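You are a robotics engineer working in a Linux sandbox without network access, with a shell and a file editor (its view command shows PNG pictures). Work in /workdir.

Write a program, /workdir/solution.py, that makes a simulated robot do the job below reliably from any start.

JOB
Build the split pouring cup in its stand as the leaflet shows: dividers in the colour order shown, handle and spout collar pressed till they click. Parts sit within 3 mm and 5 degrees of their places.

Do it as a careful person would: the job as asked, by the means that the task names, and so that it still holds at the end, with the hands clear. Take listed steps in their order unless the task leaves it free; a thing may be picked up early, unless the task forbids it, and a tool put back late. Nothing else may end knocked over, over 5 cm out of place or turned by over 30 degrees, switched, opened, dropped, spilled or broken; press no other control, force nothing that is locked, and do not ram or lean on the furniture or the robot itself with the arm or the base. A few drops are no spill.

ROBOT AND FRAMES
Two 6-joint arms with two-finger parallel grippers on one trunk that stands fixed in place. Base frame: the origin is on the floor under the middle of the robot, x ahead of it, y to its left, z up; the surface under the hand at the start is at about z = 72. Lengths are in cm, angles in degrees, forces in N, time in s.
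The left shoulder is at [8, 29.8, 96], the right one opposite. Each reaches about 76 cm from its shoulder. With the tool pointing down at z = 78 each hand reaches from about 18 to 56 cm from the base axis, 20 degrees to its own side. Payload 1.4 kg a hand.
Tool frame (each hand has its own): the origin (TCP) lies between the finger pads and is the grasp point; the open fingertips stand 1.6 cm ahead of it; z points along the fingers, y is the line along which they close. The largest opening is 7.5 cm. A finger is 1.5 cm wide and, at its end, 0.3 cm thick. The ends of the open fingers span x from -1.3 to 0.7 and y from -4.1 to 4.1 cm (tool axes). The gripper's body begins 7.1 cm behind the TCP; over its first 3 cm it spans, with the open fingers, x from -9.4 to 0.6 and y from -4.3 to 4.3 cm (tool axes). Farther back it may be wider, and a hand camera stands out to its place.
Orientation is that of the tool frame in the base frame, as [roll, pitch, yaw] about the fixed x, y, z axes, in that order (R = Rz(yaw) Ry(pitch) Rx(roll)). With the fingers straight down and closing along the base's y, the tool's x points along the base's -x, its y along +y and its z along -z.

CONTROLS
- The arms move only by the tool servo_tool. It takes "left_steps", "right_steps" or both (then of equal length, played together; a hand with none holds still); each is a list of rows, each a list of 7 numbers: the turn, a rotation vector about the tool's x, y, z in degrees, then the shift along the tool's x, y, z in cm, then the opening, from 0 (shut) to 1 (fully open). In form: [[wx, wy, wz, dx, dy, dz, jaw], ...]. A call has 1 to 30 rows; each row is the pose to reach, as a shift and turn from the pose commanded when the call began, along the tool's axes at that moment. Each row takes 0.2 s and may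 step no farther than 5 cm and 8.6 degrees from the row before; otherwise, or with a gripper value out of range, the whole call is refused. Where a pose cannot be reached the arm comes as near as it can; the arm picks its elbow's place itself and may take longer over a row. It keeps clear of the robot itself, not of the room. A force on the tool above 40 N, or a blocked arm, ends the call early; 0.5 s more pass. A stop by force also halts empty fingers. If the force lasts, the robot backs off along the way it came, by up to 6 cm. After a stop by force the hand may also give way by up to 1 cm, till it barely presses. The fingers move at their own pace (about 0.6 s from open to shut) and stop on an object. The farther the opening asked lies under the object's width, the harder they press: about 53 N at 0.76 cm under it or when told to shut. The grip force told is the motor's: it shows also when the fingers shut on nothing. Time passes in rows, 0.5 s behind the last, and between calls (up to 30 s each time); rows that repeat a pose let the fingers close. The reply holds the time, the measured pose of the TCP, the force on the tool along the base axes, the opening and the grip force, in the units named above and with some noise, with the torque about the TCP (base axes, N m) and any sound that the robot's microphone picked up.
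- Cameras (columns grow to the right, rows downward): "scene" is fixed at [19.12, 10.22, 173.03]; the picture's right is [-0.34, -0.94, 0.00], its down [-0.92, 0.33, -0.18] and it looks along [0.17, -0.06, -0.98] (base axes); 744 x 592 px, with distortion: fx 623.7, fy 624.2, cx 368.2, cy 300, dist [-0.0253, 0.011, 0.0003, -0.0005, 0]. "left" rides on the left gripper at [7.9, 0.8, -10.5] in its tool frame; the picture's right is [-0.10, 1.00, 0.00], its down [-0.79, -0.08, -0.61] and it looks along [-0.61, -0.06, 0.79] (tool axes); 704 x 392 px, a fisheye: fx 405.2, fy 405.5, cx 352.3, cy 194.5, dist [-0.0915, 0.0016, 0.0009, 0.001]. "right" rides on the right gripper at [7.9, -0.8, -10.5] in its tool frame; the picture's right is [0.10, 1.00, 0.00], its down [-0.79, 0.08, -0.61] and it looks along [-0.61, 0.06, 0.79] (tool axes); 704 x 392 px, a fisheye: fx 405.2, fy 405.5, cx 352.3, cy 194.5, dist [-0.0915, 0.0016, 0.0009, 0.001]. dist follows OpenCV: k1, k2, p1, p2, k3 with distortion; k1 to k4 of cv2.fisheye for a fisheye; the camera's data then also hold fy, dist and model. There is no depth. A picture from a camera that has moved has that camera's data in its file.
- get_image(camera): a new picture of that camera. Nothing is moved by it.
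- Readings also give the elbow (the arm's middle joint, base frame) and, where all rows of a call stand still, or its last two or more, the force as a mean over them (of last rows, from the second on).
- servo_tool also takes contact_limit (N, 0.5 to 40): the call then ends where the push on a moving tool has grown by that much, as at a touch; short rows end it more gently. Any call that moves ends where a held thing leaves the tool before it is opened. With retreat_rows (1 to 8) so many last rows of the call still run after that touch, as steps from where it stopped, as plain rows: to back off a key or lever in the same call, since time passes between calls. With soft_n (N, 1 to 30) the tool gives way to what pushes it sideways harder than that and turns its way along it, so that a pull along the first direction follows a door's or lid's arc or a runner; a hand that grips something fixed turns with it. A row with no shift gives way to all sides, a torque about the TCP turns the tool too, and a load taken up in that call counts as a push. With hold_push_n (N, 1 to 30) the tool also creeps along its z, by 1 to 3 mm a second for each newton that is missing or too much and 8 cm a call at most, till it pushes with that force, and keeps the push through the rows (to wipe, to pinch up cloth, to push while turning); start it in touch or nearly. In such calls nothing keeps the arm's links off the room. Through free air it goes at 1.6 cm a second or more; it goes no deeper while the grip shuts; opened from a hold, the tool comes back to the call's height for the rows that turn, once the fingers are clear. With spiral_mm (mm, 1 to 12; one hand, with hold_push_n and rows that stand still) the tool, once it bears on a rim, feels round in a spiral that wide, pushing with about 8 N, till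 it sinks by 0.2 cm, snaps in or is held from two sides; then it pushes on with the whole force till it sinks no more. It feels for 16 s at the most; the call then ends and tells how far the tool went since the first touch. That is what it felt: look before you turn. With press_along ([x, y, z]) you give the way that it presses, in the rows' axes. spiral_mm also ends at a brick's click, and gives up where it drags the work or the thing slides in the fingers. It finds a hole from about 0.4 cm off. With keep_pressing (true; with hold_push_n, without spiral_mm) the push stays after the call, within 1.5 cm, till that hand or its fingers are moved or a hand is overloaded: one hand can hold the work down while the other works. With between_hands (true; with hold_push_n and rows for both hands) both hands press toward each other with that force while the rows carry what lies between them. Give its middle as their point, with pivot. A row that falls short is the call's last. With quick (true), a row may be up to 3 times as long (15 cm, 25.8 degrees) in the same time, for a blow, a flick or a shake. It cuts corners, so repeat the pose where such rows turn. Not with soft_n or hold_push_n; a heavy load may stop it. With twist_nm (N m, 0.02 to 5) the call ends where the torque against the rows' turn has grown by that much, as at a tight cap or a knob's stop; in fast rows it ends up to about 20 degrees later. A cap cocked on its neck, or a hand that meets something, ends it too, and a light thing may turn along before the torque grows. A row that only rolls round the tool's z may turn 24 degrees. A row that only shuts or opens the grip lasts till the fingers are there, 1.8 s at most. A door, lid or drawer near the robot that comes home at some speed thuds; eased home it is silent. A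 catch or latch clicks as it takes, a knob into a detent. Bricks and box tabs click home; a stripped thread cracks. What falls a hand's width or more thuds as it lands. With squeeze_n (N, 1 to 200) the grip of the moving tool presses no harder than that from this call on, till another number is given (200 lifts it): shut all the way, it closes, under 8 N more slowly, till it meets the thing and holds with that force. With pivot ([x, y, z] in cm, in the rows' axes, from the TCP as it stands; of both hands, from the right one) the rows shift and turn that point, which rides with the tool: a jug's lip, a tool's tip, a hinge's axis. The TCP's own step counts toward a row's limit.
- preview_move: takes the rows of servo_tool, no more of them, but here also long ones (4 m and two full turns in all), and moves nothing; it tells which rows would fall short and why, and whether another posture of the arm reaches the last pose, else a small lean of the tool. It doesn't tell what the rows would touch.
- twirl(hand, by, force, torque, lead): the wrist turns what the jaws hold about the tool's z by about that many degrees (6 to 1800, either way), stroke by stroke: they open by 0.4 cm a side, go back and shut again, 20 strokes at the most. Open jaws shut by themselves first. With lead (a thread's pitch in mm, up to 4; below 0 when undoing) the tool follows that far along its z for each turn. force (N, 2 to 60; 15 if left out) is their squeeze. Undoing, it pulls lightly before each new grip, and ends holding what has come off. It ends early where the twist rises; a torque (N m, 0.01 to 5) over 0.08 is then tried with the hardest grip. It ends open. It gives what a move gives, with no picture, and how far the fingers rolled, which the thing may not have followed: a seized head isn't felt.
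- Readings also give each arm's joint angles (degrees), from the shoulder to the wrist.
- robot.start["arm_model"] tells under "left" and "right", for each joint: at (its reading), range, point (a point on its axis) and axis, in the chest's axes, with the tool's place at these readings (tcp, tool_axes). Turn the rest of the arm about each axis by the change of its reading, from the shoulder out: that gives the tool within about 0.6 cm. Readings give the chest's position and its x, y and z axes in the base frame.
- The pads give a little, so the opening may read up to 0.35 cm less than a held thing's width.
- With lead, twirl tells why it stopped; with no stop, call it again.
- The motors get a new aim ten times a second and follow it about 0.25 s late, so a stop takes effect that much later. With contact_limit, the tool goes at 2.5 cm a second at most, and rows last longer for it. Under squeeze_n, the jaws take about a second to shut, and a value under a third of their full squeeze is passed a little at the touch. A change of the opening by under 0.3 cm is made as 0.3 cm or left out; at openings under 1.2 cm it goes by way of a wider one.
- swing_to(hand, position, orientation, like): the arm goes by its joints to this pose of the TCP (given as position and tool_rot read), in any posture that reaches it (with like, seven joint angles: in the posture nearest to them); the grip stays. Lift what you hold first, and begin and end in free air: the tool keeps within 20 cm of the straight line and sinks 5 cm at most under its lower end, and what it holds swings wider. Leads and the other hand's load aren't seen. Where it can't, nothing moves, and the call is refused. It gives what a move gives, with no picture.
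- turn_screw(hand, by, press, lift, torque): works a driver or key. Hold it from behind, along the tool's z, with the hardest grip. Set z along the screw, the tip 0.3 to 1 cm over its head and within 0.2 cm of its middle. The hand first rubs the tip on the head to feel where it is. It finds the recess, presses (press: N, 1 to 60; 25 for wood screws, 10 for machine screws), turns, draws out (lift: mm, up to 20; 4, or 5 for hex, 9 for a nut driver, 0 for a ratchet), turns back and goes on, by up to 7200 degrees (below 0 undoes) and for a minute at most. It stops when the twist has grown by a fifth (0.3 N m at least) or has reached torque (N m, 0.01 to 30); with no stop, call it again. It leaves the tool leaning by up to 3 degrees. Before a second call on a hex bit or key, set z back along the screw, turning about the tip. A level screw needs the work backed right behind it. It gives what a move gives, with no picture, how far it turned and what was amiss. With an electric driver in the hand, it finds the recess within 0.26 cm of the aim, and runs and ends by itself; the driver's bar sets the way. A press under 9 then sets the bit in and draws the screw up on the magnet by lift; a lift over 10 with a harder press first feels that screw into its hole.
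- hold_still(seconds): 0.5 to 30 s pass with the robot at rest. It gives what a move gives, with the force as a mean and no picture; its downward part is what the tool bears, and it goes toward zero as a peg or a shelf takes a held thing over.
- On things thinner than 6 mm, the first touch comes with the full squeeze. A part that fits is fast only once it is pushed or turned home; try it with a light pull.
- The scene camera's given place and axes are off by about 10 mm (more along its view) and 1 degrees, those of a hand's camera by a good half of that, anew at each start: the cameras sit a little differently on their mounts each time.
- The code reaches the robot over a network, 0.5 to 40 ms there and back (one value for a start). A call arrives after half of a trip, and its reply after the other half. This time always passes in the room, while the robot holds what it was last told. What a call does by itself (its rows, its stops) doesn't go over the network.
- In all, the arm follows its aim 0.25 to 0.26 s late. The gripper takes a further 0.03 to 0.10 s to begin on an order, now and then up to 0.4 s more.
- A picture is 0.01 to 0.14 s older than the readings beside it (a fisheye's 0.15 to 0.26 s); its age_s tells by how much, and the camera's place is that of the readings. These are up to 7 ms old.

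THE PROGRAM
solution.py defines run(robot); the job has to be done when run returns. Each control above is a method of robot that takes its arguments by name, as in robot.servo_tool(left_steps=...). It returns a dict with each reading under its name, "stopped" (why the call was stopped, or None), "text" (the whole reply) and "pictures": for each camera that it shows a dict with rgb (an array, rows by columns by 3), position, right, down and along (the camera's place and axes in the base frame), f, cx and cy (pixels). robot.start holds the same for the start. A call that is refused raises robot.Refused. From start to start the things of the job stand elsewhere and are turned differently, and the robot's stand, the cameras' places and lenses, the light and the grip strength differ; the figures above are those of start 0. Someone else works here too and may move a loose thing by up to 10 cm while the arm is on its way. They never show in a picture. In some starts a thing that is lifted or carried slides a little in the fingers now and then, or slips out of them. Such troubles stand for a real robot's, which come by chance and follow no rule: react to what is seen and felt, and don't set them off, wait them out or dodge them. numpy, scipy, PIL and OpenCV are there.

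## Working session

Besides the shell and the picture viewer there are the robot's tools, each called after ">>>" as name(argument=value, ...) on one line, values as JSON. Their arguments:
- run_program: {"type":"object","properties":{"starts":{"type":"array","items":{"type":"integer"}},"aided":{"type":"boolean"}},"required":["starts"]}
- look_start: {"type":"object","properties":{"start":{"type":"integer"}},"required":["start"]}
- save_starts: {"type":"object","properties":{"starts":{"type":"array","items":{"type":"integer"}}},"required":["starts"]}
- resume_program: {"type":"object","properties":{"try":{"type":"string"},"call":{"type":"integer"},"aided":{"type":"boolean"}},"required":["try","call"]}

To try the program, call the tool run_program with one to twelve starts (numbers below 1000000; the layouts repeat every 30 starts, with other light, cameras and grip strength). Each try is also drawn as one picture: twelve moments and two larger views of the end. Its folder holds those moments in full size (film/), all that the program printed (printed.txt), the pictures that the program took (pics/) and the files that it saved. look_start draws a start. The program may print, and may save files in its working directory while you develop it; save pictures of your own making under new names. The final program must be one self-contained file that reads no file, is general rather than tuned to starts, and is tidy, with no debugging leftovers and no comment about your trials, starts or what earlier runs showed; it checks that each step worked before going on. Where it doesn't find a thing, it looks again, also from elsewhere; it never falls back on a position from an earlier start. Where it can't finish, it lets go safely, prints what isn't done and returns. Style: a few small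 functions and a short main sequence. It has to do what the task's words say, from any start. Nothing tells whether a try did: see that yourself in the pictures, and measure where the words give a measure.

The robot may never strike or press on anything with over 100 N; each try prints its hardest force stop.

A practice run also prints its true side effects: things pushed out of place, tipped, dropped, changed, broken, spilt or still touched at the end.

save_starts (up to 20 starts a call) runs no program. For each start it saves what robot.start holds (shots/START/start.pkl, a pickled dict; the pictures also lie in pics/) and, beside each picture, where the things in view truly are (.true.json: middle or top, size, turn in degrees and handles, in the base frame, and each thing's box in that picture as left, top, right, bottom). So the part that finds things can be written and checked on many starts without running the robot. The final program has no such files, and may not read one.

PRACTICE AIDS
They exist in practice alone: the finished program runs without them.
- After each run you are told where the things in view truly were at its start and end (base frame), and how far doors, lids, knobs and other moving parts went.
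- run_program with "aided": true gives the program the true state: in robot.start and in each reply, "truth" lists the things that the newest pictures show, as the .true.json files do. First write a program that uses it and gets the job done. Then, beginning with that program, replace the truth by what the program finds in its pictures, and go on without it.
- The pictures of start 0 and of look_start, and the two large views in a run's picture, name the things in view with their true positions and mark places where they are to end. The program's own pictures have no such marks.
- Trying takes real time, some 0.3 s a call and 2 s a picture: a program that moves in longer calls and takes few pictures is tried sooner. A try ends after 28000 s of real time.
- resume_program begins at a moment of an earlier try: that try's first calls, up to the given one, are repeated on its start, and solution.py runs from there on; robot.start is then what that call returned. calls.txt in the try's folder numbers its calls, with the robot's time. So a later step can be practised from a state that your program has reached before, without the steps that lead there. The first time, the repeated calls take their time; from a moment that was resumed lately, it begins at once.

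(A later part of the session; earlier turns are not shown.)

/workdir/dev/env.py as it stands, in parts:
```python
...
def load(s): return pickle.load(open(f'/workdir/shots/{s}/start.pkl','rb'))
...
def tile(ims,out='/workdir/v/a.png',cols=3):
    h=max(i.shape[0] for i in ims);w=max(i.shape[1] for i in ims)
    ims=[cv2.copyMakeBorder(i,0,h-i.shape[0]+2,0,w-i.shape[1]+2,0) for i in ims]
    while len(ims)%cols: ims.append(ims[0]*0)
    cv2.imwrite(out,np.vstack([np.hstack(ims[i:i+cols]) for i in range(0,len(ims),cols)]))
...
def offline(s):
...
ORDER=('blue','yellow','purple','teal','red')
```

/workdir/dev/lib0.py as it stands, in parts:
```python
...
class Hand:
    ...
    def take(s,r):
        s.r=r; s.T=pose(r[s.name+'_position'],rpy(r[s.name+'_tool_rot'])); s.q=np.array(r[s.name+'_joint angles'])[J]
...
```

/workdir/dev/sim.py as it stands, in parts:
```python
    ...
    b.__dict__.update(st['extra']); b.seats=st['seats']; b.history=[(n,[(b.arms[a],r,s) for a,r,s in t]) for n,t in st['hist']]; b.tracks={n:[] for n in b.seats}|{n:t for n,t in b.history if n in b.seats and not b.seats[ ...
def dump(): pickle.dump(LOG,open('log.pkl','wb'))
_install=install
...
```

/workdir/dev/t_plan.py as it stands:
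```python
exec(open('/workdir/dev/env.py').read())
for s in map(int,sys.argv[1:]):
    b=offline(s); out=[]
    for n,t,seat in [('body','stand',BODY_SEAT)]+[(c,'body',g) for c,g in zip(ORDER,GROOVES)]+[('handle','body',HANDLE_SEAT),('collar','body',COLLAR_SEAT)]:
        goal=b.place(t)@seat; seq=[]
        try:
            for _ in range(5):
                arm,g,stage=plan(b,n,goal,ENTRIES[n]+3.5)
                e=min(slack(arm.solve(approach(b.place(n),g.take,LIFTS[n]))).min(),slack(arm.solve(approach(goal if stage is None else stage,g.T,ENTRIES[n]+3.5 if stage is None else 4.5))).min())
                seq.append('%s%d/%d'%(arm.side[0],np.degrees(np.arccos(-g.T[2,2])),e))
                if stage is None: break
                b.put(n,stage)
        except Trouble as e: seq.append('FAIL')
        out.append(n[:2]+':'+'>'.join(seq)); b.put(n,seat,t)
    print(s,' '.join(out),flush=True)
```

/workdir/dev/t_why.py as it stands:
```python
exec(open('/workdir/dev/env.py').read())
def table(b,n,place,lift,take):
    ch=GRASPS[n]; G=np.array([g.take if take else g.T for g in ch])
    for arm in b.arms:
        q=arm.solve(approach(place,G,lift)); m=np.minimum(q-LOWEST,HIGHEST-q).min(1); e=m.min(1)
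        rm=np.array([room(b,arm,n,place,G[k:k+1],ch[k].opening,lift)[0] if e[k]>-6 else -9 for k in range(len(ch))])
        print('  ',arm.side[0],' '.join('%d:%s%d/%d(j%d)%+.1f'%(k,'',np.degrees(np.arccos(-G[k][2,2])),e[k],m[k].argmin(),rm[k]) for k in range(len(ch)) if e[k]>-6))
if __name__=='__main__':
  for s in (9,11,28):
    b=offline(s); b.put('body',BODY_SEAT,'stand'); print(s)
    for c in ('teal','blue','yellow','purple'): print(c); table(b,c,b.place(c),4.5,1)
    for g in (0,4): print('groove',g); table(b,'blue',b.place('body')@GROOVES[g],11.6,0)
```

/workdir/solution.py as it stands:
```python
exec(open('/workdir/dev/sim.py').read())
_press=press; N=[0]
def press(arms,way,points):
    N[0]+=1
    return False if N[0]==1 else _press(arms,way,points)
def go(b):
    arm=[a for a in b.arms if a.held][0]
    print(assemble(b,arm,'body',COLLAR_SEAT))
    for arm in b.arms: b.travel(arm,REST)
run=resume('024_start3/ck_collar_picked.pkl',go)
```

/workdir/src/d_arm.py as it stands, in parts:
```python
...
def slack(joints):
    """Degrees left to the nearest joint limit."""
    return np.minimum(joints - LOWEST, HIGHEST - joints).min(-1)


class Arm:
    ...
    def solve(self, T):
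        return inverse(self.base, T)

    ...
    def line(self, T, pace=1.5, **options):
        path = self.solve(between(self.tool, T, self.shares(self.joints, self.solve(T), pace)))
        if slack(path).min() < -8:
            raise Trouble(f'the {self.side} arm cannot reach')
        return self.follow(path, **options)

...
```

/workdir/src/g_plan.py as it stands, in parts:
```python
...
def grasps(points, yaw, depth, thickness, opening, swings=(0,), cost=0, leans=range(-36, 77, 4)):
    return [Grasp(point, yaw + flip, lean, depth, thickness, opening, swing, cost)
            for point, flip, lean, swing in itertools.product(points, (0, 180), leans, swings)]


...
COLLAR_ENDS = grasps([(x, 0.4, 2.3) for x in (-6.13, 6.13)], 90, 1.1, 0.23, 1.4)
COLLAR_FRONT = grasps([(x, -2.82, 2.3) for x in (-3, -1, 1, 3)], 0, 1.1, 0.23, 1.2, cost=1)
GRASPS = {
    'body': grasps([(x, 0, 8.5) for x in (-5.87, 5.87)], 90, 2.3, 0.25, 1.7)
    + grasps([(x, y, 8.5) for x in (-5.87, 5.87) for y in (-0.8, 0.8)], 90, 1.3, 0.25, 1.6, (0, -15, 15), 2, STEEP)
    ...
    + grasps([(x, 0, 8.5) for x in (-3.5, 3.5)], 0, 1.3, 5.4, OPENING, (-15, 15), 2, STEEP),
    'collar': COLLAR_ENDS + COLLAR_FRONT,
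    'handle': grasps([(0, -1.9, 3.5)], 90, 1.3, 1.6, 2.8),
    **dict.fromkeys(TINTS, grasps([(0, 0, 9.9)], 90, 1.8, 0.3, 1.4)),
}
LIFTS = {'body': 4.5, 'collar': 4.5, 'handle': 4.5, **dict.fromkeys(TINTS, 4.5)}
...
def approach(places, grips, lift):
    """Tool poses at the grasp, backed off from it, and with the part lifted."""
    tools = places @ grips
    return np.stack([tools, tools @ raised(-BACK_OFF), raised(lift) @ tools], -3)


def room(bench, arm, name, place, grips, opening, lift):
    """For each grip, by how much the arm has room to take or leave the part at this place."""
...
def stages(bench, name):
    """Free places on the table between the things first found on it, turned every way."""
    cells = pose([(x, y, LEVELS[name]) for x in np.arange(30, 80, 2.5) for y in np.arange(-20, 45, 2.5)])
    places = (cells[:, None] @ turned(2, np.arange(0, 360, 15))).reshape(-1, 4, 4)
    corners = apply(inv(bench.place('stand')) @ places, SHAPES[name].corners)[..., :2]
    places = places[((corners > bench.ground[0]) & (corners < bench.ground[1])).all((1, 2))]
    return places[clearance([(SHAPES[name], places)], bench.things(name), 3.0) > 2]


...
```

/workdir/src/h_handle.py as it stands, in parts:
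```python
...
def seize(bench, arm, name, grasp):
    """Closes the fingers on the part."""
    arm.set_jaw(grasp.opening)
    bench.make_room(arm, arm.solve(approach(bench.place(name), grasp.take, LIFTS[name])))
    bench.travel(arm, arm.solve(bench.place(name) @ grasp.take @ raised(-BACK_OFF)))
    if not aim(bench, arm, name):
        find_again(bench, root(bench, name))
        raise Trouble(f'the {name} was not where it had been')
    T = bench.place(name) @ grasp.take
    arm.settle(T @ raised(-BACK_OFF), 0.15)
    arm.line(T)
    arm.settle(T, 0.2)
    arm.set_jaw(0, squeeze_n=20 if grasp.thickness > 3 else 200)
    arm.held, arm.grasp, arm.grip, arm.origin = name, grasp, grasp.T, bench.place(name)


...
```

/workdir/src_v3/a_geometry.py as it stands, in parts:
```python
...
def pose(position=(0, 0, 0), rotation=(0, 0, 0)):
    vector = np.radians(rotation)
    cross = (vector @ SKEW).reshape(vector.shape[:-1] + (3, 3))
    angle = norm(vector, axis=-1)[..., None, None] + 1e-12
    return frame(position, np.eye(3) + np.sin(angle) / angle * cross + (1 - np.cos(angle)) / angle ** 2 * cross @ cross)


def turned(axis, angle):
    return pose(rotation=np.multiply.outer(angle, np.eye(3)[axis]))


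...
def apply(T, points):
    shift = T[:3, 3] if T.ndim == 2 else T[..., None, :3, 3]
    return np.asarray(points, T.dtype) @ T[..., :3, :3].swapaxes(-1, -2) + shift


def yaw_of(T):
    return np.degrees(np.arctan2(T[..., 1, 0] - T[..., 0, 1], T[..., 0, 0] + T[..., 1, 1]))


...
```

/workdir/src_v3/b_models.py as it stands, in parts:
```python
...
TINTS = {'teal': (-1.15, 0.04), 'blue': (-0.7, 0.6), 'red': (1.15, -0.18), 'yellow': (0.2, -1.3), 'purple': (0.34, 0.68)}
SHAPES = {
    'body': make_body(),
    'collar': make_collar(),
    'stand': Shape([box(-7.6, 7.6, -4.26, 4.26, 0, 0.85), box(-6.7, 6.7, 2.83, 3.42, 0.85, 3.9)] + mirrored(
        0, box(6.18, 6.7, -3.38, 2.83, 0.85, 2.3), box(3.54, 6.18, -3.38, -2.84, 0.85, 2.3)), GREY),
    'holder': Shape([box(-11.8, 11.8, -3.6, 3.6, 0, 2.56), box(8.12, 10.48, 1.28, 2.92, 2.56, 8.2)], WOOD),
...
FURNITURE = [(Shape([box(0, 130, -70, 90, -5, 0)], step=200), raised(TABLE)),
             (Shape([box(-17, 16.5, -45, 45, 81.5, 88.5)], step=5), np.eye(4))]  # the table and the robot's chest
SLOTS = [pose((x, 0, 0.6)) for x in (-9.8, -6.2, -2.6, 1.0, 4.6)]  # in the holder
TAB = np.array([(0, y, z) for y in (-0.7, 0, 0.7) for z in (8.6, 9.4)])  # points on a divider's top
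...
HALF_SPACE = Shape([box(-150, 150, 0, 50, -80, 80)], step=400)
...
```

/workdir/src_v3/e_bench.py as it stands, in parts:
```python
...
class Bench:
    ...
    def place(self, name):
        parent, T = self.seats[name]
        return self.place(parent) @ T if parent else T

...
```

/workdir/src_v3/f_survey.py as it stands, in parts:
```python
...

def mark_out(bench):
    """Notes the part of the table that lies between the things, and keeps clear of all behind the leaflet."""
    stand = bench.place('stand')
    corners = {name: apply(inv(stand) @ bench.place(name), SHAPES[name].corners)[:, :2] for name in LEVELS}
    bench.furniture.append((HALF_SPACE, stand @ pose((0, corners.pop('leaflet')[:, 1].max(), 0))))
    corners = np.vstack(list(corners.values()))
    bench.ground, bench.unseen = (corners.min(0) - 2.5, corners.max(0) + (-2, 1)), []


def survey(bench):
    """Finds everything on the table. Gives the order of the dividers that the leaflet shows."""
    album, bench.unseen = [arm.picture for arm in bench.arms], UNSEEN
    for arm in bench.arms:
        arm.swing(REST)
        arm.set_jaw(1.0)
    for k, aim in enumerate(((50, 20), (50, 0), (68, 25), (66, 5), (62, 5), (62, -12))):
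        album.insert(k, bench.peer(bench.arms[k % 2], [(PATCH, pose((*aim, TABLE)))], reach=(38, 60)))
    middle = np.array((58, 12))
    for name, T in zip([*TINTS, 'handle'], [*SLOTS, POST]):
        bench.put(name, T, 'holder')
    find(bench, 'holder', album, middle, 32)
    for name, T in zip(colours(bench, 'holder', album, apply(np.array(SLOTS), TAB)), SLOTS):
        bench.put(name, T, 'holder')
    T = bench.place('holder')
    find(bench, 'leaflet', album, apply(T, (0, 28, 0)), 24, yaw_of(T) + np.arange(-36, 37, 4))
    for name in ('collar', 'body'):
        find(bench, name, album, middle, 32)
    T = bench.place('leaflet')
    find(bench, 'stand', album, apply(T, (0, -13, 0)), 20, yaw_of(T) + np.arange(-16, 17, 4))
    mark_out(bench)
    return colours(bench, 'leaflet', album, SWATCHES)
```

```bash
cd /workdir; cat > dev/t_why2.py <<'E'
exec(open('/workdir/dev/env.py').read())
def ok(b,n,ch,place,lift,take):
    G=np.array([g.take if take else g.T for g in ch]); out=[]
    for arm in b.arms:
        q=arm.solve(approach(place,G,lift)); e=slack(q).min(1); rm=room(b,arm,n,place,G,ch[0].opening,lift)
        out.append(np.where(rm>0,e,-9))
    return np.array(out)
sets={'face':grasps([(0,0,9.9)],90,1.8,.3,1.4),'shallow':grasps([(0,0,9.9)],90,1.1,.3,1.4,leans=range(36,77,2)),'edge':grasps([(0,0,9.9)],0,1.4,2.6,3.8)}
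for s in map(int,sys.argv[1:]):
    b=offline(s); b.put('body',BODY_SEAT,'stand'); res={}
    for k,ch in sets.items():
        A=[ok(b,c,ch,b.place(c),4.5,1) for c in ('teal','blue','red','yellow','purple')]
        B=[[ok(b,c,ch,b.place('body')@g,11.6,0) for g in GROOVES] for c in ('teal','blue','red','yellow','purple')]
        res[k]=np.array([[np.minimum(a,bb).max() for bb in row] for a,row in zip(A,B)])
    best=np.max(list(res.values()),0)
    print(s,{k:(int(v.min()),int((v<3).sum())) for k,v in res.items()},'best',best.min().round(),(best<3).sum(),flush=True)
E
export OMP_NUM_THREADS=1; python3 dev/t_why2.py $(seq 0 14) > v/p1.txt & python3 dev/t_why2.py $(seq 15 29) > v/p2.txt; wait; cat v/p1.txt v/p2.txt
```

```text
0 {'face': (18, 0), 'shallow': (9, 0), 'edge': (-9, 5)} best 26.0 0
1 {'face': (17, 0), 'shallow': (15, 0), 'edge': (-9, 5)} best 31.0 0
2 {'face': (14, 0), 'shallow': (13, 0), 'edge': (-9, 6)} best 19.0 0
3 {'face': (24, 0), 'shallow': (25, 0), 'edge': (29, 0)} best 29.0 0
4 {'face': (23, 0), 'shallow': (24, 0), 'edge': (-9, 1)} best 25.0 0
5 {'face': (15, 0), 'shallow': (16, 0), 'edge': (30, 0)} best 30.0 0
6 {'face': (21, 0), 'shallow': (21, 0), 'edge': (-9, 8)} best 22.0 0
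7 {'face': (12, 0), 'shallow': (12, 0), 'edge': (19, 0)} best 19.0 0
8 {'face': (21, 0), 'shallow': (22, 0), 'edge': (33, 0)} best 33.0 0
9 {'face': (-9, 8), 'shallow': (9, 0), 'edge': (12, 0)} best 12.0 0
10 {'face': (12, 0), 'shallow': (16, 0), 'edge': (-9, 25)} best 17.0 0
11 {'face': (-9, 17), 'shallow': (-9, 17), 'edge': (-9, 4)} best 5.0 0
12 {'face': (9, 0), 'shallow': (9, 0), 'edge': (-9, 25)} best 10.0 0
13 {'face': (22, 0), 'shallow': (24, 0), 'edge': (22, 0)} best 25.0 0
14 {'face': (20, 0), 'shallow': (18, 0), 'edge': (20, 0)} best 20.0 0
15 {'face': (23, 0), 'shallow': (18, 0), 'edge': (20, 0)} best 26.0 0
16 {'face': (17, 0), 'shallow': (17, 0), 'edge': (6, 0)} best 28.0 0
17 {'face': (8, 0), 'shallow': (8, 0), 'edge': (-9, 8)} best 16.0 0
18 {'face': (19, 0), 'shallow': (18, 0), 'edge': (20, 0)} best 21.0 0
19 {'face': (23, 0), 'shallow': (23, 0), 'edge': (6, 0)} best 24.0 0
20 {'face': (9, 0), 'shallow': (21, 0), 'edge': (-9, 5)} best 27.0 0
21 {'face': (17, 0), 'shallow': (17, 0), 'edge': (31, 0)} best 32.0 0
22 {'face': (13, 0), 'shallow': (14, 0), 'edge': (19, 0)} best 19.0 0
23 {'face': (9, 0), 'shallow': (10, 0), 'edge': (-9, 4)} best 13.0 0
24 {'face': (10, 0), 'shallow': (12, 0), 'edge': (-9, 1)} best 17.0 0
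25 {'face': (21, 0), 'shallow': (16, 0), 'edge': (28, 0)} best 28.0 0
26 {'face': (15, 0), 'shallow': (7, 0), 'edge': (-9, 2)} best 16.0 0
27 {'face': (15, 0), 'shallow': (16, 0), 'edge': (22, 0)} best 23.0 0
28 {'face': (-9, 9), 'shallow': (1, 4), 'edge': (19, 0)} best 19.0 0
29 {'face': (24, 0), 'shallow': (24, 0), 'edge': (27, 0)} best 27.0 0
```

```bash
cd /workdir; cat > dev/t_why3.py <<'E'
exec(open('/workdir/dev/t_why.py').read().split("if __name__")[0])
def table(b,n,place,lift,take,lo=-6):
    ch=GRASPS[n]; G=np.array([g.take if take else g.T for g in ch])
    for arm in b.arms:
        q=arm.solve(approach(place,G,lift)); m=np.minimum(q-LOWEST,HIGHEST-q).min(1); e=m.min(1); d={}
        for k in np.flatnonzero(e>lo):
            rm=room(b,arm,n,place,G[k:k+1],ch[k].opening,lift)[0]; T=ch[k].T
            d.setdefault((round(T[0,3]/2.9)*3,round(float(yaw_of(ch[k].take@inv(T)))),int(yaw_of(T@turned(1,180)))),[]).append('%d:%d(j%d)%+.1f'%(np.degrees(np.arccos(-G[k][2,2])),e[k],m[k].argmin(),rm))
        for k,v in d.items(): print('  ',arm.side[0],k,' '.join(v[:12]))
for s in (22,28):
    b=offline(s); print(s,'at start'); table(b,'body',b.place('body'),4.5,1); print('at goal'); table(b,'body',b.place('stand')@BODY_SEAT,4.95,0,2); print(len(stages(b,'body')))
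b=offline(11); b.put('body',BODY_SEAT,'stand')
for c,g in zip(ORDER,GROOVES): b.put(c,g,'body')
b.put('handle',HANDLE_SEAT,'body'); print(11); table(b,'collar',b.place('collar'),4.5,1); print('goal'); table(b,'collar',b.place('body')@COLLAR_SEAT,4.3,0); print(len(stages(b,'collar')))
E
OMP_NUM_THREADS=1 python3 dev/t_why3.py | cut -c1-260
```

```text
22 at start
   l (-6, 0, -89) 48:2(j2)-0.0 52:14(j2)-0.2 56:20(j4)-0.4 60:17(j4)-0.5 64:14(j4)-0.6 68:11(j4)-0.6 72:8(j4)-0.6 76:6(j4)-1.2 50:2(j2)+0.5 55:16(j2)+0.5 60:17(j4)+0.5 65:14(j4)+0.2
   l (-6, 15, -89) 45:13(j2)+0.6 50:26(j2)+0.6 55:34(j4)+0.4 60:31(j4)+0.3 65:28(j4)+0.1 70:26(j4)-0.2 75:24(j4)-0.9 40:5(j2)+0.1 45:20(j2)+0.1 50:31(j2)+0.1 55:33(j4)-0.0 60:30(j4)-0.0
   l (-6, -15, -89) 70:-1(j4)-0.4 75:-5(j4)-1.4 65:-4(j2)-0.1 70:-1(j4)-0.5
   l (6, 15, -89) 75:3(j2)-0.2
   l (-3, 0, 0) 52:-1(j2)+0.9 56:11(j2)+0.9 60:20(j4)+0.9 64:17(j4)+0.9 68:14(j4)+0.9 72:12(j4)+0.8 76:10(j4)-0.1
   l (0, 0, 0) 60:4(j2)+0.0 64:15(j2)+0.0 68:16(j4)+0.0 72:14(j4)-0.2 76:12(j4)-0.3
   l (3, 0, 0) 68:6(j2)+0.1 72:13(j2)-0.3 76:14(j4)-0.7
   l (-3, -15, 0) 45:5(j2)+0.5 50:20(j2)+0.5 55:31(j2)+0.0 60:33(j4)+0.0 65:31(j4)+0.0 70:29(j4)-0.1 75:27(j4)-0.5
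   l (-3, 15, 0) 70:0(j2)+0.1 75:-3(j4)-0.6
   l (3, -15, 0) 60:9(j2)+0.4 65:20(j2)+0.2 70:28(j2)-0.0 75:32(j2)-0.2
   r (-3, 0, 0) 52:-4(j2)+0.9 56:13(j2)+0.9 60:22(j2)+0.9 64:30(j2)+0.9 68:35(j2)+0.9 72:33(j3)+0.8 76:25(j3)-0.1
   r (0, 0, 0) 64:8(j2)+0.0 68:17(j2)+0.0 72:22(j2)-0.2 76:26(j2)-0.3
   r (3, 0, 0) 76:1(j2)-0.7
   r (-3, -15, 0) 55:-3(j2)+0.0 60:15(j2)+0.0 65:25(j2)+0.0 70:31(j2)-0.1 75:31(j4)-0.5
   r (-3, 15, 0) 55:15(j2)+0.5 60:27(j2)+0.4 65:35(j2)+0.4 70:36(j3)+0.1 75:25(j3)-0.6
   r (3, 15, 0) 75:-4(j2)-0.8
at goal
   l (-6, 0, 89) 44:16(j2)+0.2 48:27(j2)-0.0 52:35(j2)-0.8 56:42(j2)-1.5 60:47(j1)-1.7 64:42(j3)-1.7 68:33(j3)-1.8 72:25(j3)-1.7 76:17(j3)-1.1 40:6(j2)+0.3 45:23(j2)+0.2 50:34(j2)-0.1
   l (6, 0, 89) 40:18(j2)+0.2 44:29(j2)-0.6 48:37(j2)-0.7 52:44(j2)-1.0 56:51(j2)-1.3 60:45(j3)-1.3 64:37(j3)-1.0 68:28(j3)-0.8 72:20(j3)-1.0 76:12(j3)-1.7 40:22(j2)+0.1 45:34(j2)-0.7
   l (-6, -15, 89) 40:6(j2)+0.3 45:23(j2)+0.2 50:34(j2)-0.1 55:43(j2)-1.3 60:49(j4)-1.9 65:40(j3)-1.9 70:29(j3)-1.3 75:19(j3)-1.4 45:11(j2)+0.6 50:26(j2)+0.4 55:36(j2)-0.4 60:44(j2)-1.0
   l (-6, 15, 89) 40:6(j2)+0.3 45:23(j2)+0.2 50:34(j2)-0.1 55:43(j2)-1.3 60:49(j4)-1.9 65:40(j3)-1.9 70:29(j3)-1.3 75:19(j3)-1.4 45:11(j2)+0.6 50:26(j2)+0.4 55:36(j2)-0.4 60:44(j2)-1.0
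   l (6, -15, 89) 40:22(j2)+0.1 45:34(j2)-0.7 50:44(j2)-0.9 55:52(j2)-1.3 60:46(j3)-1.4 65:35(j3)-1.4 70:24(j3)-1.0 75:14(j3)-0.8 40:9(j2)+0.6 45:25(j2)+0.2 50:36(j2)-0.6 55:45(j2)-1.0
   l (6, 15, 89) 40:22(j2)+0.1 45:34(j2)-0.7 50:44(j2)-0.9 55:52(j2)-1.3 60:46(j3)-1.4 65:35(j3)-1.4 70:24(j3)-1.0 75:14(j3)-0.8 40:9(j2)+0.6 45:25(j2)+0.2 50:36(j2)-0.6 55:45(j2)-1.0
   r (6, 0, 89) 12:5(j3)+0.1 16:9(j3)+0.3 20:12(j3)+0.4 24:15(j3)+0.6 28:18(j3)+0.6 32:20(j3)+0.5 36:23(j3)+0.4 40:26(j3)+0.2 44:21(j4)-0.6 48:17(j4)-0.7 52:13(j4)-1.0 56:9(j4)-1.3
   r (6, 0, -89) 36:15(j5)-0.4 32:14(j5)-0.4 28:13(j5)-0.4 24:12(j5)-0.4 20:11(j5)-0.3 16:10(j5)-0.1 12:9(j5)-0.2 8:8(j5)-0.3 4:7(j5)-0.4 0:5(j3)-0.4 4:2(j3)-0.2
   r (6, -15, 89) 40:23(j3)+0.1 45:20(j4)-0.7 50:15(j4)-0.9 55:10(j4)-1.3 60:5(j4)-1.4 40:24(j3)+0.6 45:21(j4)+0.2 50:15(j4)-0.6 55:10(j4)-1.0 60:5(j4)-1.0
   r (6, 15, 89) 40:23(j3)+0.1 45:20(j4)-0.7 50:15(j4)-0.9 55:10(j4)-1.3 60:5(j4)-1.4 40:24(j3)+0.6 45:21(j4)+0.2 50:15(j4)-0.6 55:10(j4)-1.0 60:5(j4)-1.0
   r (-3, 0, -179) 28:9(j2)+0.9 32:22(j2)+0.9 36:32(j2)+0.9 40:40(j2)+0.9 44:47(j2)+0.9 48:46(j4)+0.9 52:44(j4)+0.9 56:42(j4)+0.9 60:40(j2)+0.7 64:36(j2)+0.5 68:27(j3)+0.1 72:18(j3)-0.3
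   r (0, 0, -179) 20:2(j2)+0.0 24:18(j2)+0.0 28:28(j2)+0.0 32:37(j2)+0.0 36:45(j2)+0.0 40:48(j4)+0.0 44:46(j4)+0.0 48:44(j4)+0.0 52:41(j2)+0.0 56:37(j2)+0.0 60:33(j2)+0.0 64:29(j2)+0.0
   r (3, 0, -179) 16:12(j3)+0.8 20:21(j3)+0.9 24:29(j3)+0.9 28:37(j3)+0.9 32:44(j3)+0.9 36:49(j4)+0.9 40:47(j4)+0.9 44:44(j2)+0.9 48:38(j2)+0.9 52:34(j2)+0.9 56:29(j2)+0.9 60:26(j2)+0.9
   r (-3, -15, -179) 40:37(j2)+0.9 45:46(j2)+0.9 50:45(j4)+0.9 55:43(j4)+0.9 60:41(j4)+0.9 65:36(j3)+0.8 70:24(j3)+0.4 75:13(j3)-0.1
   r (-3, 15, -179) 40:37(j2)+0.9 45:46(j2)+0.9 50:45(j4)+0.9 55:43(j4)+0.9 60:41(j4)+0.9 65:36(j3)+0.8 70:24(j3)+0.4 75:13(j3)-0.1
   r (3, -15, -179) 40:47(j4)+0.9 45:41(j2)+0.9 50:35(j2)+0.9 55:30(j2)+0.9 60:25(j2)+0.9 65:20(j2)+0.9 70:17(j2)+0.9 75:5(j3)+0.9
   r (3, 15, -179) 40:47(j4)+0.9 45:41(j2)+0.9 50:35(j2)+0.9 55:30(j2)+0.9 60:25(j2)+0.9 65:20(j2)+0.9 70:17(j2)+0.9 75:5(j3)+0.9
20
28 at start
   l (-6, 0, -89) 44:0(j2)+0.2 48:15(j2)-0.0 52:25(j2)-0.2 56:33(j2)-0.4 60:39(j2)-0.5 64:39(j4)-0.6 68:37(j4)-0.7 72:30(j3)-0.9 76:22(j3)-1.8 50:14(j2)+0.5 55:26(j2)+0.5 60:35(j2)+0.5
   l (6, 0, -89) 64:1(j2)-0.6 68:11(j2)-0.6 72:17(j2)-1.0 76:21(j2)-2.0 70:9(j2)-0.0 75:16(j2)-0.7 65:10(j2)-0.1 70:20(j2)-0.1 75:25(j4)-1.0
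   l (-6, 15, -89) 45:5(j2)-1.9 50:21(j2)-1.3 55:32(j2)-1.5 60:41(j2)-1.5 65:41(j3)-1.8 70:31(j3)-1.5 75:20(j3)-1.8 40:-4(j2)-1.1 45:18(j2)-1.9 50:30(j2)-1.8 55:40(j2)-1.8 60:47(j1)-1.4
   l (-6, -15, -89) 55:8(j2)+0.3 60:21(j2)+0.3 65:22(j4)+0.3 70:20(j4)-0.3 75:17(j4)-1.3 50:6(j2)+0.3 55:20(j2)+0.2 60:25(j4)+0.0 65:22(j4)-0.1 70:19(j4)-0.5 75:16(j4)-1.3
   l (6, 15, -89) 60:2(j2)+0.3 65:16(j2)+0.3 70:25(j2)-0.5 75:29(j2)-1.0 55:-2(j2)+0.2 60:15(j2)+0.0 65:25(j2)-0.2 70:32(j2)-0.2 75:31(j3)-0.7
   l (-3, -15, 0) 70:5(j4)+0.3 75:2(j4)-0.6
   l (3, -15, 0) 75:0(j2)-1.6
   r (-3, 0, 0) 48:3(j2)+0.9 52:17(j2)+0.9 56:26(j2)+0.9 60:34(j2)+0.9 64:40(j2)+0.9 68:38(j3)+0.4 72:30(j3)-0.4 76:22(j3)-1.0
   r (0, 0, 0) 56:3(j2)-0.0 60:16(j2)+0.0 64:24(j2)+0.0 68:30(j2)-0.2 72:34(j1)-0.3 76:27(j3)-1.0
   r (3, 0, 0) 64:-3(j2)+0.1 68:9(j2)-0.6 72:16(j2)-1.2 76:20(j2)-1.7
   r (-3, -15, 0) 45:-3(j2)+0.5 50:17(j2)+0.5 55:29(j2)+0.4 60:38(j2)+0.4 65:42(j3)+0.4 70:31(j3)+0.3 75:21(j3)-0.6
   r (-3, 15, 0) 50:-1(j2)+0.5 55:16(j2)+0.5 60:26(j2)+0.0 65:32(j4)-0.9 70:30(j4)-1.7 75:28(j4)-2.0
   r (3, -15, 0) 65:-1(j2)+0.2 70:12(j2)-0.7 75:19(j2)-1.6
   r (3, 15, 0) 75:-2(j2)-1.8
at goal
   l (-6, 0, 89) 44:16(j2)-1.3 48:27(j2)-1.3 52:35(j2)-1.3 56:42(j2)-1.3 60:47(j1)-1.2 64:42(j3)-1.3 68:33(j3)-1.3 72:25(j3)-1.3 76:17(j3)-1.9 40:6(j2)-0.2 45:23(j2)-0.9 50:34(j2)-1.3
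   l (6, 0, 89) 40:18(j2)-0.3 44:29(j2)-0.8 48:37(j2)-0.8 52:44(j2)-1.4 56:51(j2)-1.5 60:45(j3)-1.5 64:37(j3)-1.5 68:28(j3)-1.5 72:20(j3)-1.5 76:12(j3)-1.9 40:22(j2)+0.4 45:34(j2)+0.0
   l (-6, -15, 89) 40:6(j2)-0.2 45:23(j2)-0.9 50:34(j2)-1.3 55:43(j2)-1.4 60:49(j4)-1.4 65:40(j3)-1.4 70:29(j3)-1.3 75:19(j3)-1.3 45:11(j2)-0.9 50:26(j2)-1.3 55:36(j2)-1.2 60:44(j2)-1.1
   l (-6, 15, 89) 40:6(j2)-0.2 45:23(j2)-0.9 50:34(j2)-1.3 55:43(j2)-1.4 60:49(j4)-1.4 65:40(j3)-1.4 70:29(j3)-1.3 75:19(j3)-1.3 45:11(j2)-0.9 50:26(j2)-1.3 55:36(j2)-1.2 60:44(j2)-1.1
   l (6, -15, 89) 40:22(j2)+0.4 45:34(j2)+0.0 50:44(j2)-0.4 55:52(j2)-0.6 60:46(j3)-1.1 65:35(j3)-1.1 70:24(j3)-1.2 75:14(j3)-1.5 40:9(j2)-0.3 45:25(j2)-0.8 50:36(j2)-1.5 55:45(j2)-1.4
   l (6, 15, 89) 40:22(j2)+0.4 45:34(j2)+0.0 50:44(j2)-0.4 55:52(j2)-0.6 60:46(j3)-1.1 65:35(j3)-1.1 70:24(j3)-1.2 75:14(j3)-1.5 40:9(j2)-0.3 45:25(j2)-0.8 50:36(j2)-1.5 55:45(j2)-1.4
   r (6, 0, 89) 12:5(j3)+0.1 16:9(j3)+0.3 20:12(j3)+0.4 24:15(j3)+0.6 28:18(j3)+0.6 32:20(j3)+0.5 36:23(j3)+0.1 40:26(j3)-0.3 44:21(j4)-0.8 48:17(j4)-0.8 52:13(j4)-1.4 56:9(j4)-1.5
   r (6, 0, -89) 36:15(j5)-2.4 32:14(j5)-1.9 28:13(j5)-1.4 24:12(j5)-0.8 20:11(j5)-0.3 16:10(j5)-0.1 12:9(j5)-0.2 8:8(j5)-0.3 4:7(j5)-0.4 0:5(j3)-0.4 4:2(j3)-0.2
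   r (6, -15, 89) 40:23(j3)+0.4 45:20(j4)+0.0 50:15(j4)-0.4 55:10(j4)-0.6 60:5(j4)-1.1 40:24(j3)-0.3 45:21(j4)-0.8 50:15(j4)-1.5 55:10(j4)-1.4 60:5(j4)-1.5
   r (6, 15, 89) 40:23(j3)+0.4 45:20(j4)+0.0 50:15(j4)-0.4 55:10(j4)-0.6 60:5(j4)-1.1 40:24(j3)-0.3 45:21(j4)-0.8 50:15(j4)-1.5 55:10(j4)-1.4 60:5(j4)-1.5
   r (-3, 0, -179) 28:9(j2)+0.9 32:22(j2)+0.9 36:32(j2)+0.9 40:40(j2)+0.9 44:47(j2)+0.9 48:46(j4)+0.9 52:44(j4)+0.9 56:42(j4)+0.9 60:40(j2)+0.7 64:36(j2)+0.5 68:27(j3)+0.1 72:18(j3)-0.3
   r (0, 0, -179) 20:2(j2)+0.0 24:18(j2)+0.0 28:28(j2)+0.0 32:37(j2)+0.0 36:45(j2)+0.0 40:48(j4)+0.0 44:46(j4)+0.0 48:44(j4)+0.0 52:41(j2)+0.0 56:37(j2)+0.0 60:33(j2)+0.0 64:29(j2)+0.0
   r (3, 0, -179) 16:12(j3)+0.8 20:21(j3)+0.9 24:29(j3)+0.9 28:37(j3)+0.9 32:44(j3)+0.9 36:49(j4)+0.9 40:47(j4)+0.9 44:44(j2)+0.9 48:38(j2)+0.9 52:34(j2)+0.9 56:29(j2)+0.9 60:26(j2)+0.9
   r (-3, -15, -179) 40:37(j2)+0.9 45:46(j2)+0.9 50:45(j4)+0.9 55:43(j4)+0.9 60:41(j4)+0.9 65:36(j3)+0.8 70:24(j3)+0.4 75:13(j3)-0.1
   r (-3, 15, -179) 40:37(j2)+0.9 45:46(j2)+0.9 50:45(j4)+0.9 55:43(j4)+0.9 60:41(j4)+0.9 65:36(j3)+0.8 70:24(j3)+0.4 75:13(j3)-0.1
   r (3, -15, -179) 40:47(j4)+0.9 45:41(j2)+0.9 50:35(j2)+0.9 55:30(j2)+0.9 60:25(j2)+0.9 65:20(j2)+0.9 70:17(j2)+0.9 75:5(j3)+0.9
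   r (3, 15, -179) 40:47(j4)+0.9 45:41(j2)+0.9 50:35(j2)+0.9 55:30(j2)+0.9 60:25(j2)+0.9 65:20(j2)+0.9 70:17(j2)+0.9 75:5(j3)+0.9
15
11
   l (-6, 0, -89) 60:-3(j2)-1.8 64:8(j2)-2.7 68:15(j2)-3.0 72:19(j2)-3.0 76:20(j1)-3.1
   l (6, 0, -89) 60:-1(j2)-1.8 64:9(j2)-2.7 68:16(j2)-3.0 72:20(j2)-3.0 76:20(j1)-3.1
goal
   l (-6, 0, 89) 60:5(j2)+0.2 64:16(j2)+0.2 68:24(j2)+0.2 72:30(j2)-0.0 76:34(j3)-0.3
   l (6, 0, 89) 52:6(j2)+0.2 56:19(j2)+0.2 60:28(j2)+0.2 64:35(j2)+0.2 68:41(j2)+0.2 72:34(j3)-0.0 76:26(j3)-0.3
   r (6, 0, 89) 40:0(j2)+0.2 44:9(j2)+0.2 48:15(j2)+0.2 52:14(j4)+0.2 56:10(j4)+0.2 60:6(j4)+0.2 64:2(j4)+0.2 68:-1(j4)+0.2 72:-5(j4)-0.0
   r (6, 0, -89) 36:9(j5)-0.3 32:8(j5)-0.1 28:8(j5)-0.2 24:4(j3)-0.0 20:-1(j3)+0.0
   r (-3, 0, -179) 40:0(j2)+0.1 44:16(j2)+0.1 48:27(j2)+0.1 52:35(j2)+0.1 56:42(j2)+0.1 60:41(j4)+0.1 64:40(j4)+0.1 68:38(j4)-0.2 72:31(j3)-0.4 76:22(j3)-0.3
   r (0, 0, -179) 36:1(j2)+0.1 40:17(j2)+0.1 44:28(j2)+0.1 48:36(j2)+0.1 52:43(j2)+0.1 56:42(j4)+0.1 60:40(j4)+0.1 64:38(j4)+0.0 68:37(j3)-0.2 72:28(j3)-0.4 76:19(j3)-0.5 32:3(j2)+0.1
   r (3, 0, -179) 44:37(j2)+0.1 48:44(j2)+0.1 52:42(j4)+0.1 56:41(j4)+0.1 60:39(j4)+0.1 64:37(j4)-0.0 68:35(j3)-0.2 72:26(j3)-0.4 76:17(j3)-0.5 28:4(j2)+0.1 32:19(j2)+0.1 36:29(j2)+0.1
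1220
```

>>> look_start(start=28)

```text
t: 0.0
left_position: [30.3, 13.92, 99.13]
left_tool_rot: [-179.6, 0.0, 179.9]
left_contact_force: [0.7, -0.5, -0.2]
left_ft_torque: [0.0, 0.01, 0.01]
left_width: 7.5
left_grip_force: 0.0
left_joint angles: [29.1, 12.3, 0.0, 88.4, 79.1, 89.6, 29.0]
left_elbow: [12.71, 26.3, 121.81]
right_position: [36.7, -14.25, 94.2]
right_tool_rot: [179.5, 0.2, -179.6]
right_contact_force: [-0.4, 0.2, -0.4]
right_ft_torque: [-0.01, -0.01, -0.02]
right_width: 7.5
right_grip_force: 0.1
right_joint angles: [24.0, 25.0, 0.0, 82.6, 72.0, 89.6, 23.6]
right_elbow: [18.0, -24.7, 119.9]
chest position: [0.01, -0.01, 96.0]
chest axes: [[1.0, 0.0, 0.0], [0.0, 1.0, 0.0], [0.0, 0.0, 1.0]]
pictures: runs/028_start28/pics/000_scene.png, runs/028_start28/pics/000_right.png, runs/028_start28/pics/000_left.png
```

View /workdir/runs/028_start28/pics/000_scene.png

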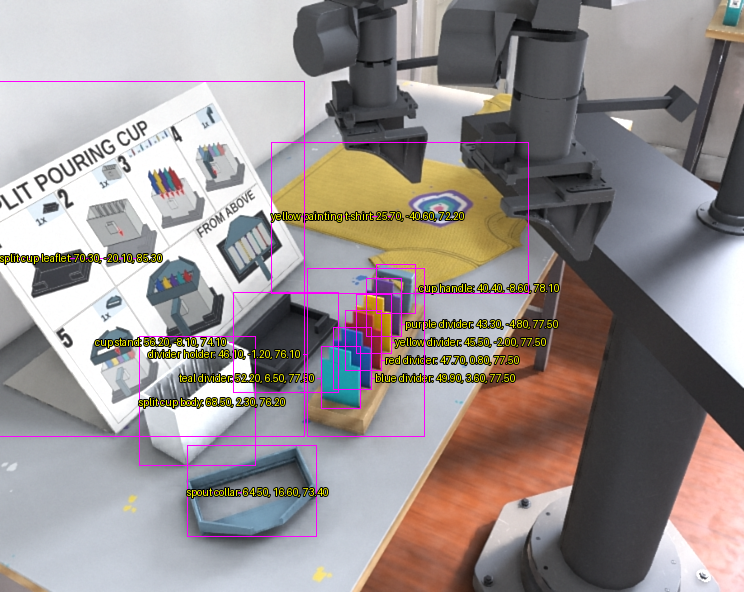

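```bash
cd /workdir; cat > dev/t_tab.py <<'E'
exec(open('/workdir/dev/env.py').read())
ims=[]
for s in (8,0,11,12):
    b=offline(s); d=load(s)['pictures']['scene']; S=b.place('stand')
    X,Y=np.meshgrid(np.arange(-80,60,.25),np.arange(40,-50,-.25)); P=apply(S,np.c_[X.ravel(),Y.ravel(),np.full(X.size,-.3)])
    C=(P-d['position'])@np.array([d['right'],d['down'],d['along']]).T; uv=np.float32(C[:,:2]/C[:,2:]*d['f']+[d['cx'],d['cy']]).reshape(*X.shape,2)
    im=cv2.remap(np.uint8(d['rgb'])[...,::-1].copy(),uv,None,cv2.INTER_LINEAR)
    for x in range(-80,60,20): cv2.line(im,((x+80)*4,0),((x+80)*4,360),(0,255,255),1); cv2.putText(im,str(x),((x+80)*4+2,12),0,.4,(0,0,255))
    for y in range(-40,40,20): cv2.line(im,(0,(40-y)*4),(560,(40-y)*4),(0,255,255),1); cv2.putText(im,str(y),(2,(40-y)*4-2),0,.4,(0,0,255))
    ims.append(im)
tile(ims,cols=2)
for s in range(30): print(s,np.round(offline(s).ground).ravel(),end='; ')
b=offline(11)
exec(open('/workdir/dev/t_why.py').read().split("if __name__")[0].split('\n',1)[1])
for nm,ch in dict(end=grasps([(x,2.0,2.3) for x in (-6.13,6.13)],90,.7,.23,1.4,leans=range(40,66,2)),wingA=grasps([(3.0,5.05,2.62)],-35,.7,.25,1.4,(0,-20,20),leans=range(30,66,3)),wingB=grasps([(-3.0,5.05,2.62)],35,.7,.25,1.4,(0,-20,20),leans=range(30,66,3))).items():
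    GRASPS['collar']=ch; print('\n',nm); table(b,'collar',b.place('collar'),4.5,1)
E
OMP_NUM_THREADS=1 python3 dev/t_tab.py | cut -c1-1200
```

```text
0 [-39. -25.   6.   7.]; 1 [-35. -24.  10.  10.]; 2 [-26. -23.  17.   5.]; 3 [-34. -22.   8.   5.]; 4 [-33. -25.  14.   5.]; 5 [-41. -25.   6.   5.]; 6 [-29. -20.  15.   6.]; 7 [-30. -26.  15.   8.]; 8 [-34. -25.   9.   5.]; 9 [-36. -25.   8.   7.]; 10 [-39. -25.  18.   6.]; 11 [-39. -26.  20.   9.]; 12 [-38. -26.  11.  10.]; 13 [-31. -22.  13.   7.]; 14 [-34. -23.  15.   5.]; 15 [-35. -23.   9.   5.]; 16 [-38. -22.  13.   9.]; 17 [-33. -26.  17.   6.]; 18 [-34. -27.  16.   5.]; 19 [-42. -25.  15.   5.]; 20 [-32. -27.  10.   5.]; 21 [-40. -28.   6.   6.]; 22 [-28. -26.  14.   5.]; 23 [-37. -26.  19.  10.]; 24 [-34. -28.  17.   7.]; 25 [-31. -25.  12.   9.]; 26 [-32. -26.  15.   9.]; 27 [-29. -24.  14.  10.]; 28 [-31. -20.  12.   6.]; 29 [-33. -23.  12.   6.]; 
 end
   l 20:54/-3(j2)+0.1 21:56/5(j2)-0.4 22:58/10(j2)-0.9 23:60/15(j2)-1.4 24:62/18(j2)-1.9 25:64/22(j2)-2.3 46:54/-1(j2)+0.1 47:56/6(j2)-0.4 48:58/11(j2)-0.9 49:60/16(j2)-1.4 50:62/19(j2)-1.9 51:64/22(j2)-2.3
   r 

 wingA
   l 25:54/6(j2)+0.4 28:57/13(j2)-0.3 31:60/19(j2)-1.0 34:63/23(j2)-1.8
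   r 

 wingB
   l 62:54/7(j2)+0.4 65:57/14(j2)-0.3 68:60/19(j2)-1.0 71:63/24(j2)-1.8
   r 
```

View /workdir/v/a.png

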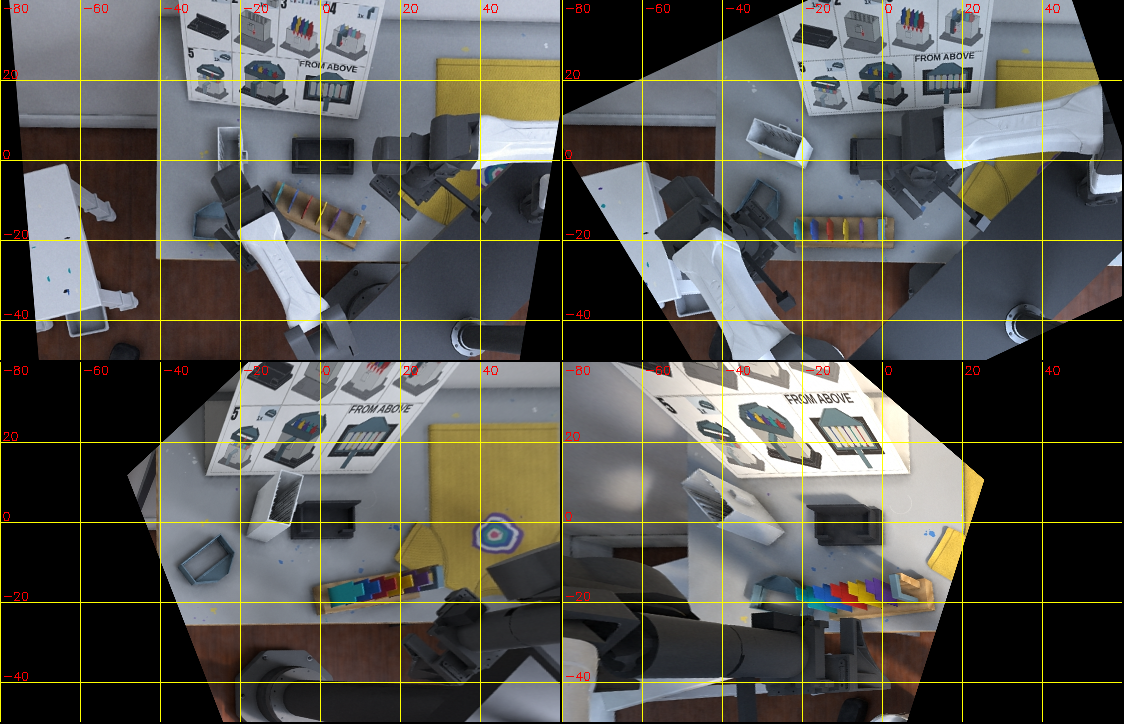

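```bash
cd /workdir; python3 - <<'E'
p='src/g_plan.py'; s=open(p).read()
s=s.replace("""    'collar': COLLAR_ENDS + COLLAR_FRONT,
""","""    'collar': COLLAR_ENDS + COLLAR_FRONT + COLLAR_WINGS,
""")
s=s.replace("""GRASPS = {
""","""COLLAR_WINGS = [grasp for side in (-1, 1) for grasp in grasps(
    [(3 * side, 5.05, 2.62)], -35 * side, 0.7, 0.25, 1.4, (0, -20, 20), 14, np.arange(44, 57, 1.5))]
GRASPS = {
""")
s=s.replace("""    **dict.fromkeys(TINTS, grasps([(0, 0, 9.9)], 90, 1.8, 0.3, 1.4)),
""","""    **dict.fromkeys(TINTS, grasps([(0, 0, 9.9)], 90, 1.8, 0.3, 1.4, leans=range(-36, 77, 2))
                    + grasps([(0, 0, 9.9)], 0, 1.4, 2.6, 3.8, cost=8, leans=range(-36, 77, 2))),
""")
s=s.replace('''"""Free places on the table between the things first found on it, turned every way."""''','''"""Free places on the table, turned every way."""''')
s=s.replace("(corners > bench.ground[0]) & (corners < bench.ground[1])","(corners > GROUND[0]) & (corners < GROUND[1])")
s=s.replace("for y in np.arange(-20, 45, 2.5)","for y in np.arange(-20, 50, 2.5)")
open(p,'w').write(s)
p='src/b_models.py'; s=open(p).read()
s=s.replace("""SLOTS = [""","""GROUND = (-38, -23.5), (15, 11)  # the bare table top, in the frame of the stand that is fixed on it
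SLOTS = [""")
open(p,'w').write(s)
p='src/f_survey.py'; s=open(p).read()
a=s.index('def mark_out'); b=s.index('def survey')
s=s[:a]+'''def mark_out(bench):
    """Keeps clear of all that lies behind the leaflet, and of nothing else that is unseen."""
    stand = bench.place('stand')
    depth = apply(inv(stand) @ bench.place('leaflet'), SHAPES['leaflet'].corners)[:, 1].max()
    bench.furniture, bench.unseen = FURNITURE + [(HALF_SPACE, stand @ pose((0, depth, 0)))], []


'''+s[b:]
open(p,'w').write(s)
p='src/h_handle.py'; s=open(p).read()
s=s.replace("20 if grasp.thickness > 3 else 200","20 if grasp.thickness > 2 else 200")
open(p,'w').write(s)
p='dev/t_plan.py'; s=open(p).read()
s=s.replace("seq.append('%s%d/%d'%(arm.side[0],","seq.append('%s%s%d/%d'%(arm.side[0],'E' if g.thickness==2.6 else 'W' if g in COLLAR_WINGS else 'x' if g.thickness>5 else 'F' if g in COLLAR_FRONT else '',")
s=s.replace("print(s,' '.join(out),flush=True)","print(s,' '.join(out),'%.0fs'%(time.time()-t0),flush=True)").replace("b=offline(s);","t0=time.time(); b=offline(s);")
open(p,'w').write(s)
E
export OMP_NUM_THREADS=1; python3 dev/t_plan.py $(seq 0 14) > v/p1.txt & python3 dev/t_plan.py $(seq 15 29) > v/p2.txt; wait; cat v/p1.txt v/p2.txt
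```

```text
0 bo:l28/12>r20/21 bl:l26/15 ye:l26/16 pu:l26/16 te:l26/17 re:l26/17 ha:l16/24 co:l12/14>l20/16 5s
1 bo:lx32/13>l28/23 bl:l32/17 ye:l30/15 pu:l30/19 te:l28/16 re:l28/18 ha:l16/20 co:l20/14 3s
2 bo:l40/6 bl:l36/15 ye:l34/15 pu:l32/14 te:l32/19 re:l30/17 ha:l16/15 co:l36/23 3s
3 bo:l36/17 bl:l36/15 ye:l36/17 pu:l36/18 te:l36/19 re:l36/19 ha:l20/21 co:l12/21>l32/15 4s
4 bo:l55/13>lx44/14>l32/24 bl:l42/17 ye:l40/15 pu:l40/19 te:l38/16 re:l38/18 ha:l24/23 co:l16/12>l32/18 7s
5 bo:rx40/25 bl:l46/17 ye:l46/17 pu:l46/17 te:l46/17 re:l46/15 ha:r16/17 co:l44/23 3s
6 bo:l60/19>l45/10 bl:l46/15 ye:l44/14 pu:l42/13 te:l42/18 re:l40/16 ha:l28/23 co:l24/13>l12/14>l36/19 10s
7 bo:l50/13 bl:l38/14 ye:l38/16 pu:l36/13 te:l36/15 re:l36/17 ha:l20/18 co:l32/21 3s
8 bo:lx32/17>l32/15 bl:l36/15 ye:l36/17 pu:l36/18 te:l36/19 re:l36/19 ha:l20/21 co:l32/15 4s
9 bo:l65/19>rx56/19 bl:l46/4 ye:l48/16 pu:l48/19 te:l46/14 re:l46/16 ha:l32/22 co:l32/16>lF20/16>l44/24 9s
10 bo:lx24/18>l40/17 bl:l46/16 ye:l48/18 pu:l50/19 te:l52/18 re:l54/18 ha:l32/15 co:l8/16>l40/17 25s
11 bo:lx70/11>r50/16 bl:l64/10 ye:rE50/14 pu:rE46/14 te:l60/14 re:l60/13 ha:l44/17 co:lW54/7>l24/11>rF52/19 13s
12 bo:lx40/16>l36/16 bl:l44/17 ye:l46/19 pu:l46/14 te:l48/11 re:l50/16 ha:l32/24 co:l40/23 3s
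13 bo:rx65/14 bl:l38/14 ye:l38/17 pu:l36/13 te:l36/15 re:l36/17 ha:l20/18 co:l32/21 3s
14 bo:rx64/16 bl:l38/14 ye:l38/17 pu:l36/13 te:l36/15 re:l36/17 ha:l20/18 co:l32/21 2s
15 bo:lx50/15>l24/18 bl:l28/15 ye:l28/18 pu:l26/14 te:l26/15 re:l26/16 ha:l16/23 co:l20/18 3s
16 bo:lx48/19>l20/21 bl:l32/17 ye:l30/15 pu:l30/19 te:l28/16 re:l28/18 ha:l16/20 co:l24/13>l28/15 5s
17 bo:l65/19>l36/22 bl:l46/15 ye:l44/14 pu:l42/12 te:l42/19 re:l40/17 ha:l28/24 co:l16/16>l36/23 7s
18 bo:l40/10 bl:l38/14 ye:l38/17 pu:l36/13 te:l36/15 re:l36/17 ha:l20/18 co:l32/21 3s
19 bo:l28/8>l28/20 bl:l32/17 ye:l30/15 pu:l30/19 te:l28/16 re:l28/18 ha:l16/20 co:l24/18>l28/15 6s
20 bo:lx52/11>l55/14>l32/15 bl:l42/17 ye:l40/15 pu:l40/19 te:l38/16 re:l38/18 ha:l24/23 co:l8/15>l32/16 6s
21 bo:lx44/13>rx36/15 bl:l48/19 ye:l46/15 pu:l46/16 te:l46/17 re:l46/17 ha:r28/13 co:l16/4>l44/21 5s
22 bo:lx60/19>l44/16 bl:l50/14 ye:l48/16 pu:l48/18 te:l46/14 re:l46/16 ha:l32/22 co:l8/10>l44/21 8s
23 bo:lx65/7>l36/13 bl:l36/14 ye:l34/12 pu:l32/14 te:l32/19 re:l30/17 ha:l16/15 co:lF48/14 3s
24 bo:lx52/13>l36/14 bl:l42/17 ye:l40/15 pu:l40/14 te:l38/16 re:l38/19 ha:l24/23 co:l8/16>l32/18 6s
25 bo:l28/15 bl:l28/15 ye:l28/18 pu:l26/14 te:l26/15 re:l26/16 ha:l16/23 co:l20/18 3s
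26 bo:l28/15 bl:l28/15 ye:l28/18 pu:l26/14 te:l26/15 re:l26/16 ha:l12/15 co:l8/20>l24/15 15s
27 bo:lx55/16>l36/13 bl:l38/14 ye:l38/17 pu:l36/13 te:l36/15 re:l36/17 ha:l20/18 co:l12/14>l32/21 5s
28 bo:lx70/5>l65/13>rx68/16 bl:l50/19 ye:rE36/18 pu:l44/3 te:l44/6 re:l46/16 ha:l32/22 co:lF32/23>l48/19 7s
29 bo:l45/13>lx32/16>l32/19 bl:l38/14 ye:l38/17 pu:l36/13 te:l36/15 re:l36/17 ha:l20/18 co:l32/21 5s
```

```bash
cd /workdir; python3 - <<'E'
p='dev/sim.py'; s=open(p).read()
s=s.replace("""LOG=[];""","""import builtins,traceback
_LOGF=open('log.txt','w')
def print(*a,**k):
    builtins.print(*a,**k,file=_LOGF,flush=True)
    if a and isinstance(a[0],str) and a[0].startswith(('TROUBLE','total','Not ')): builtins.print(*a,**k)
LOG=[];""",1)
s=s.replace("""def dump(): pickle.dump(LOG,open('log.pkl','wb'))""","""def dump(): pickle.dump(LOG[-150:],open('log.pkl','wb'))""")
open(p,'w').write(s)
E
echo "exec(open('/workdir/dev/sim.py').read())" > solution.py; du -sh runs; df -h /workdir | tail -1
```

```text
796M	runs
/dev/vda        252G  2.7G   79G   4% /
```

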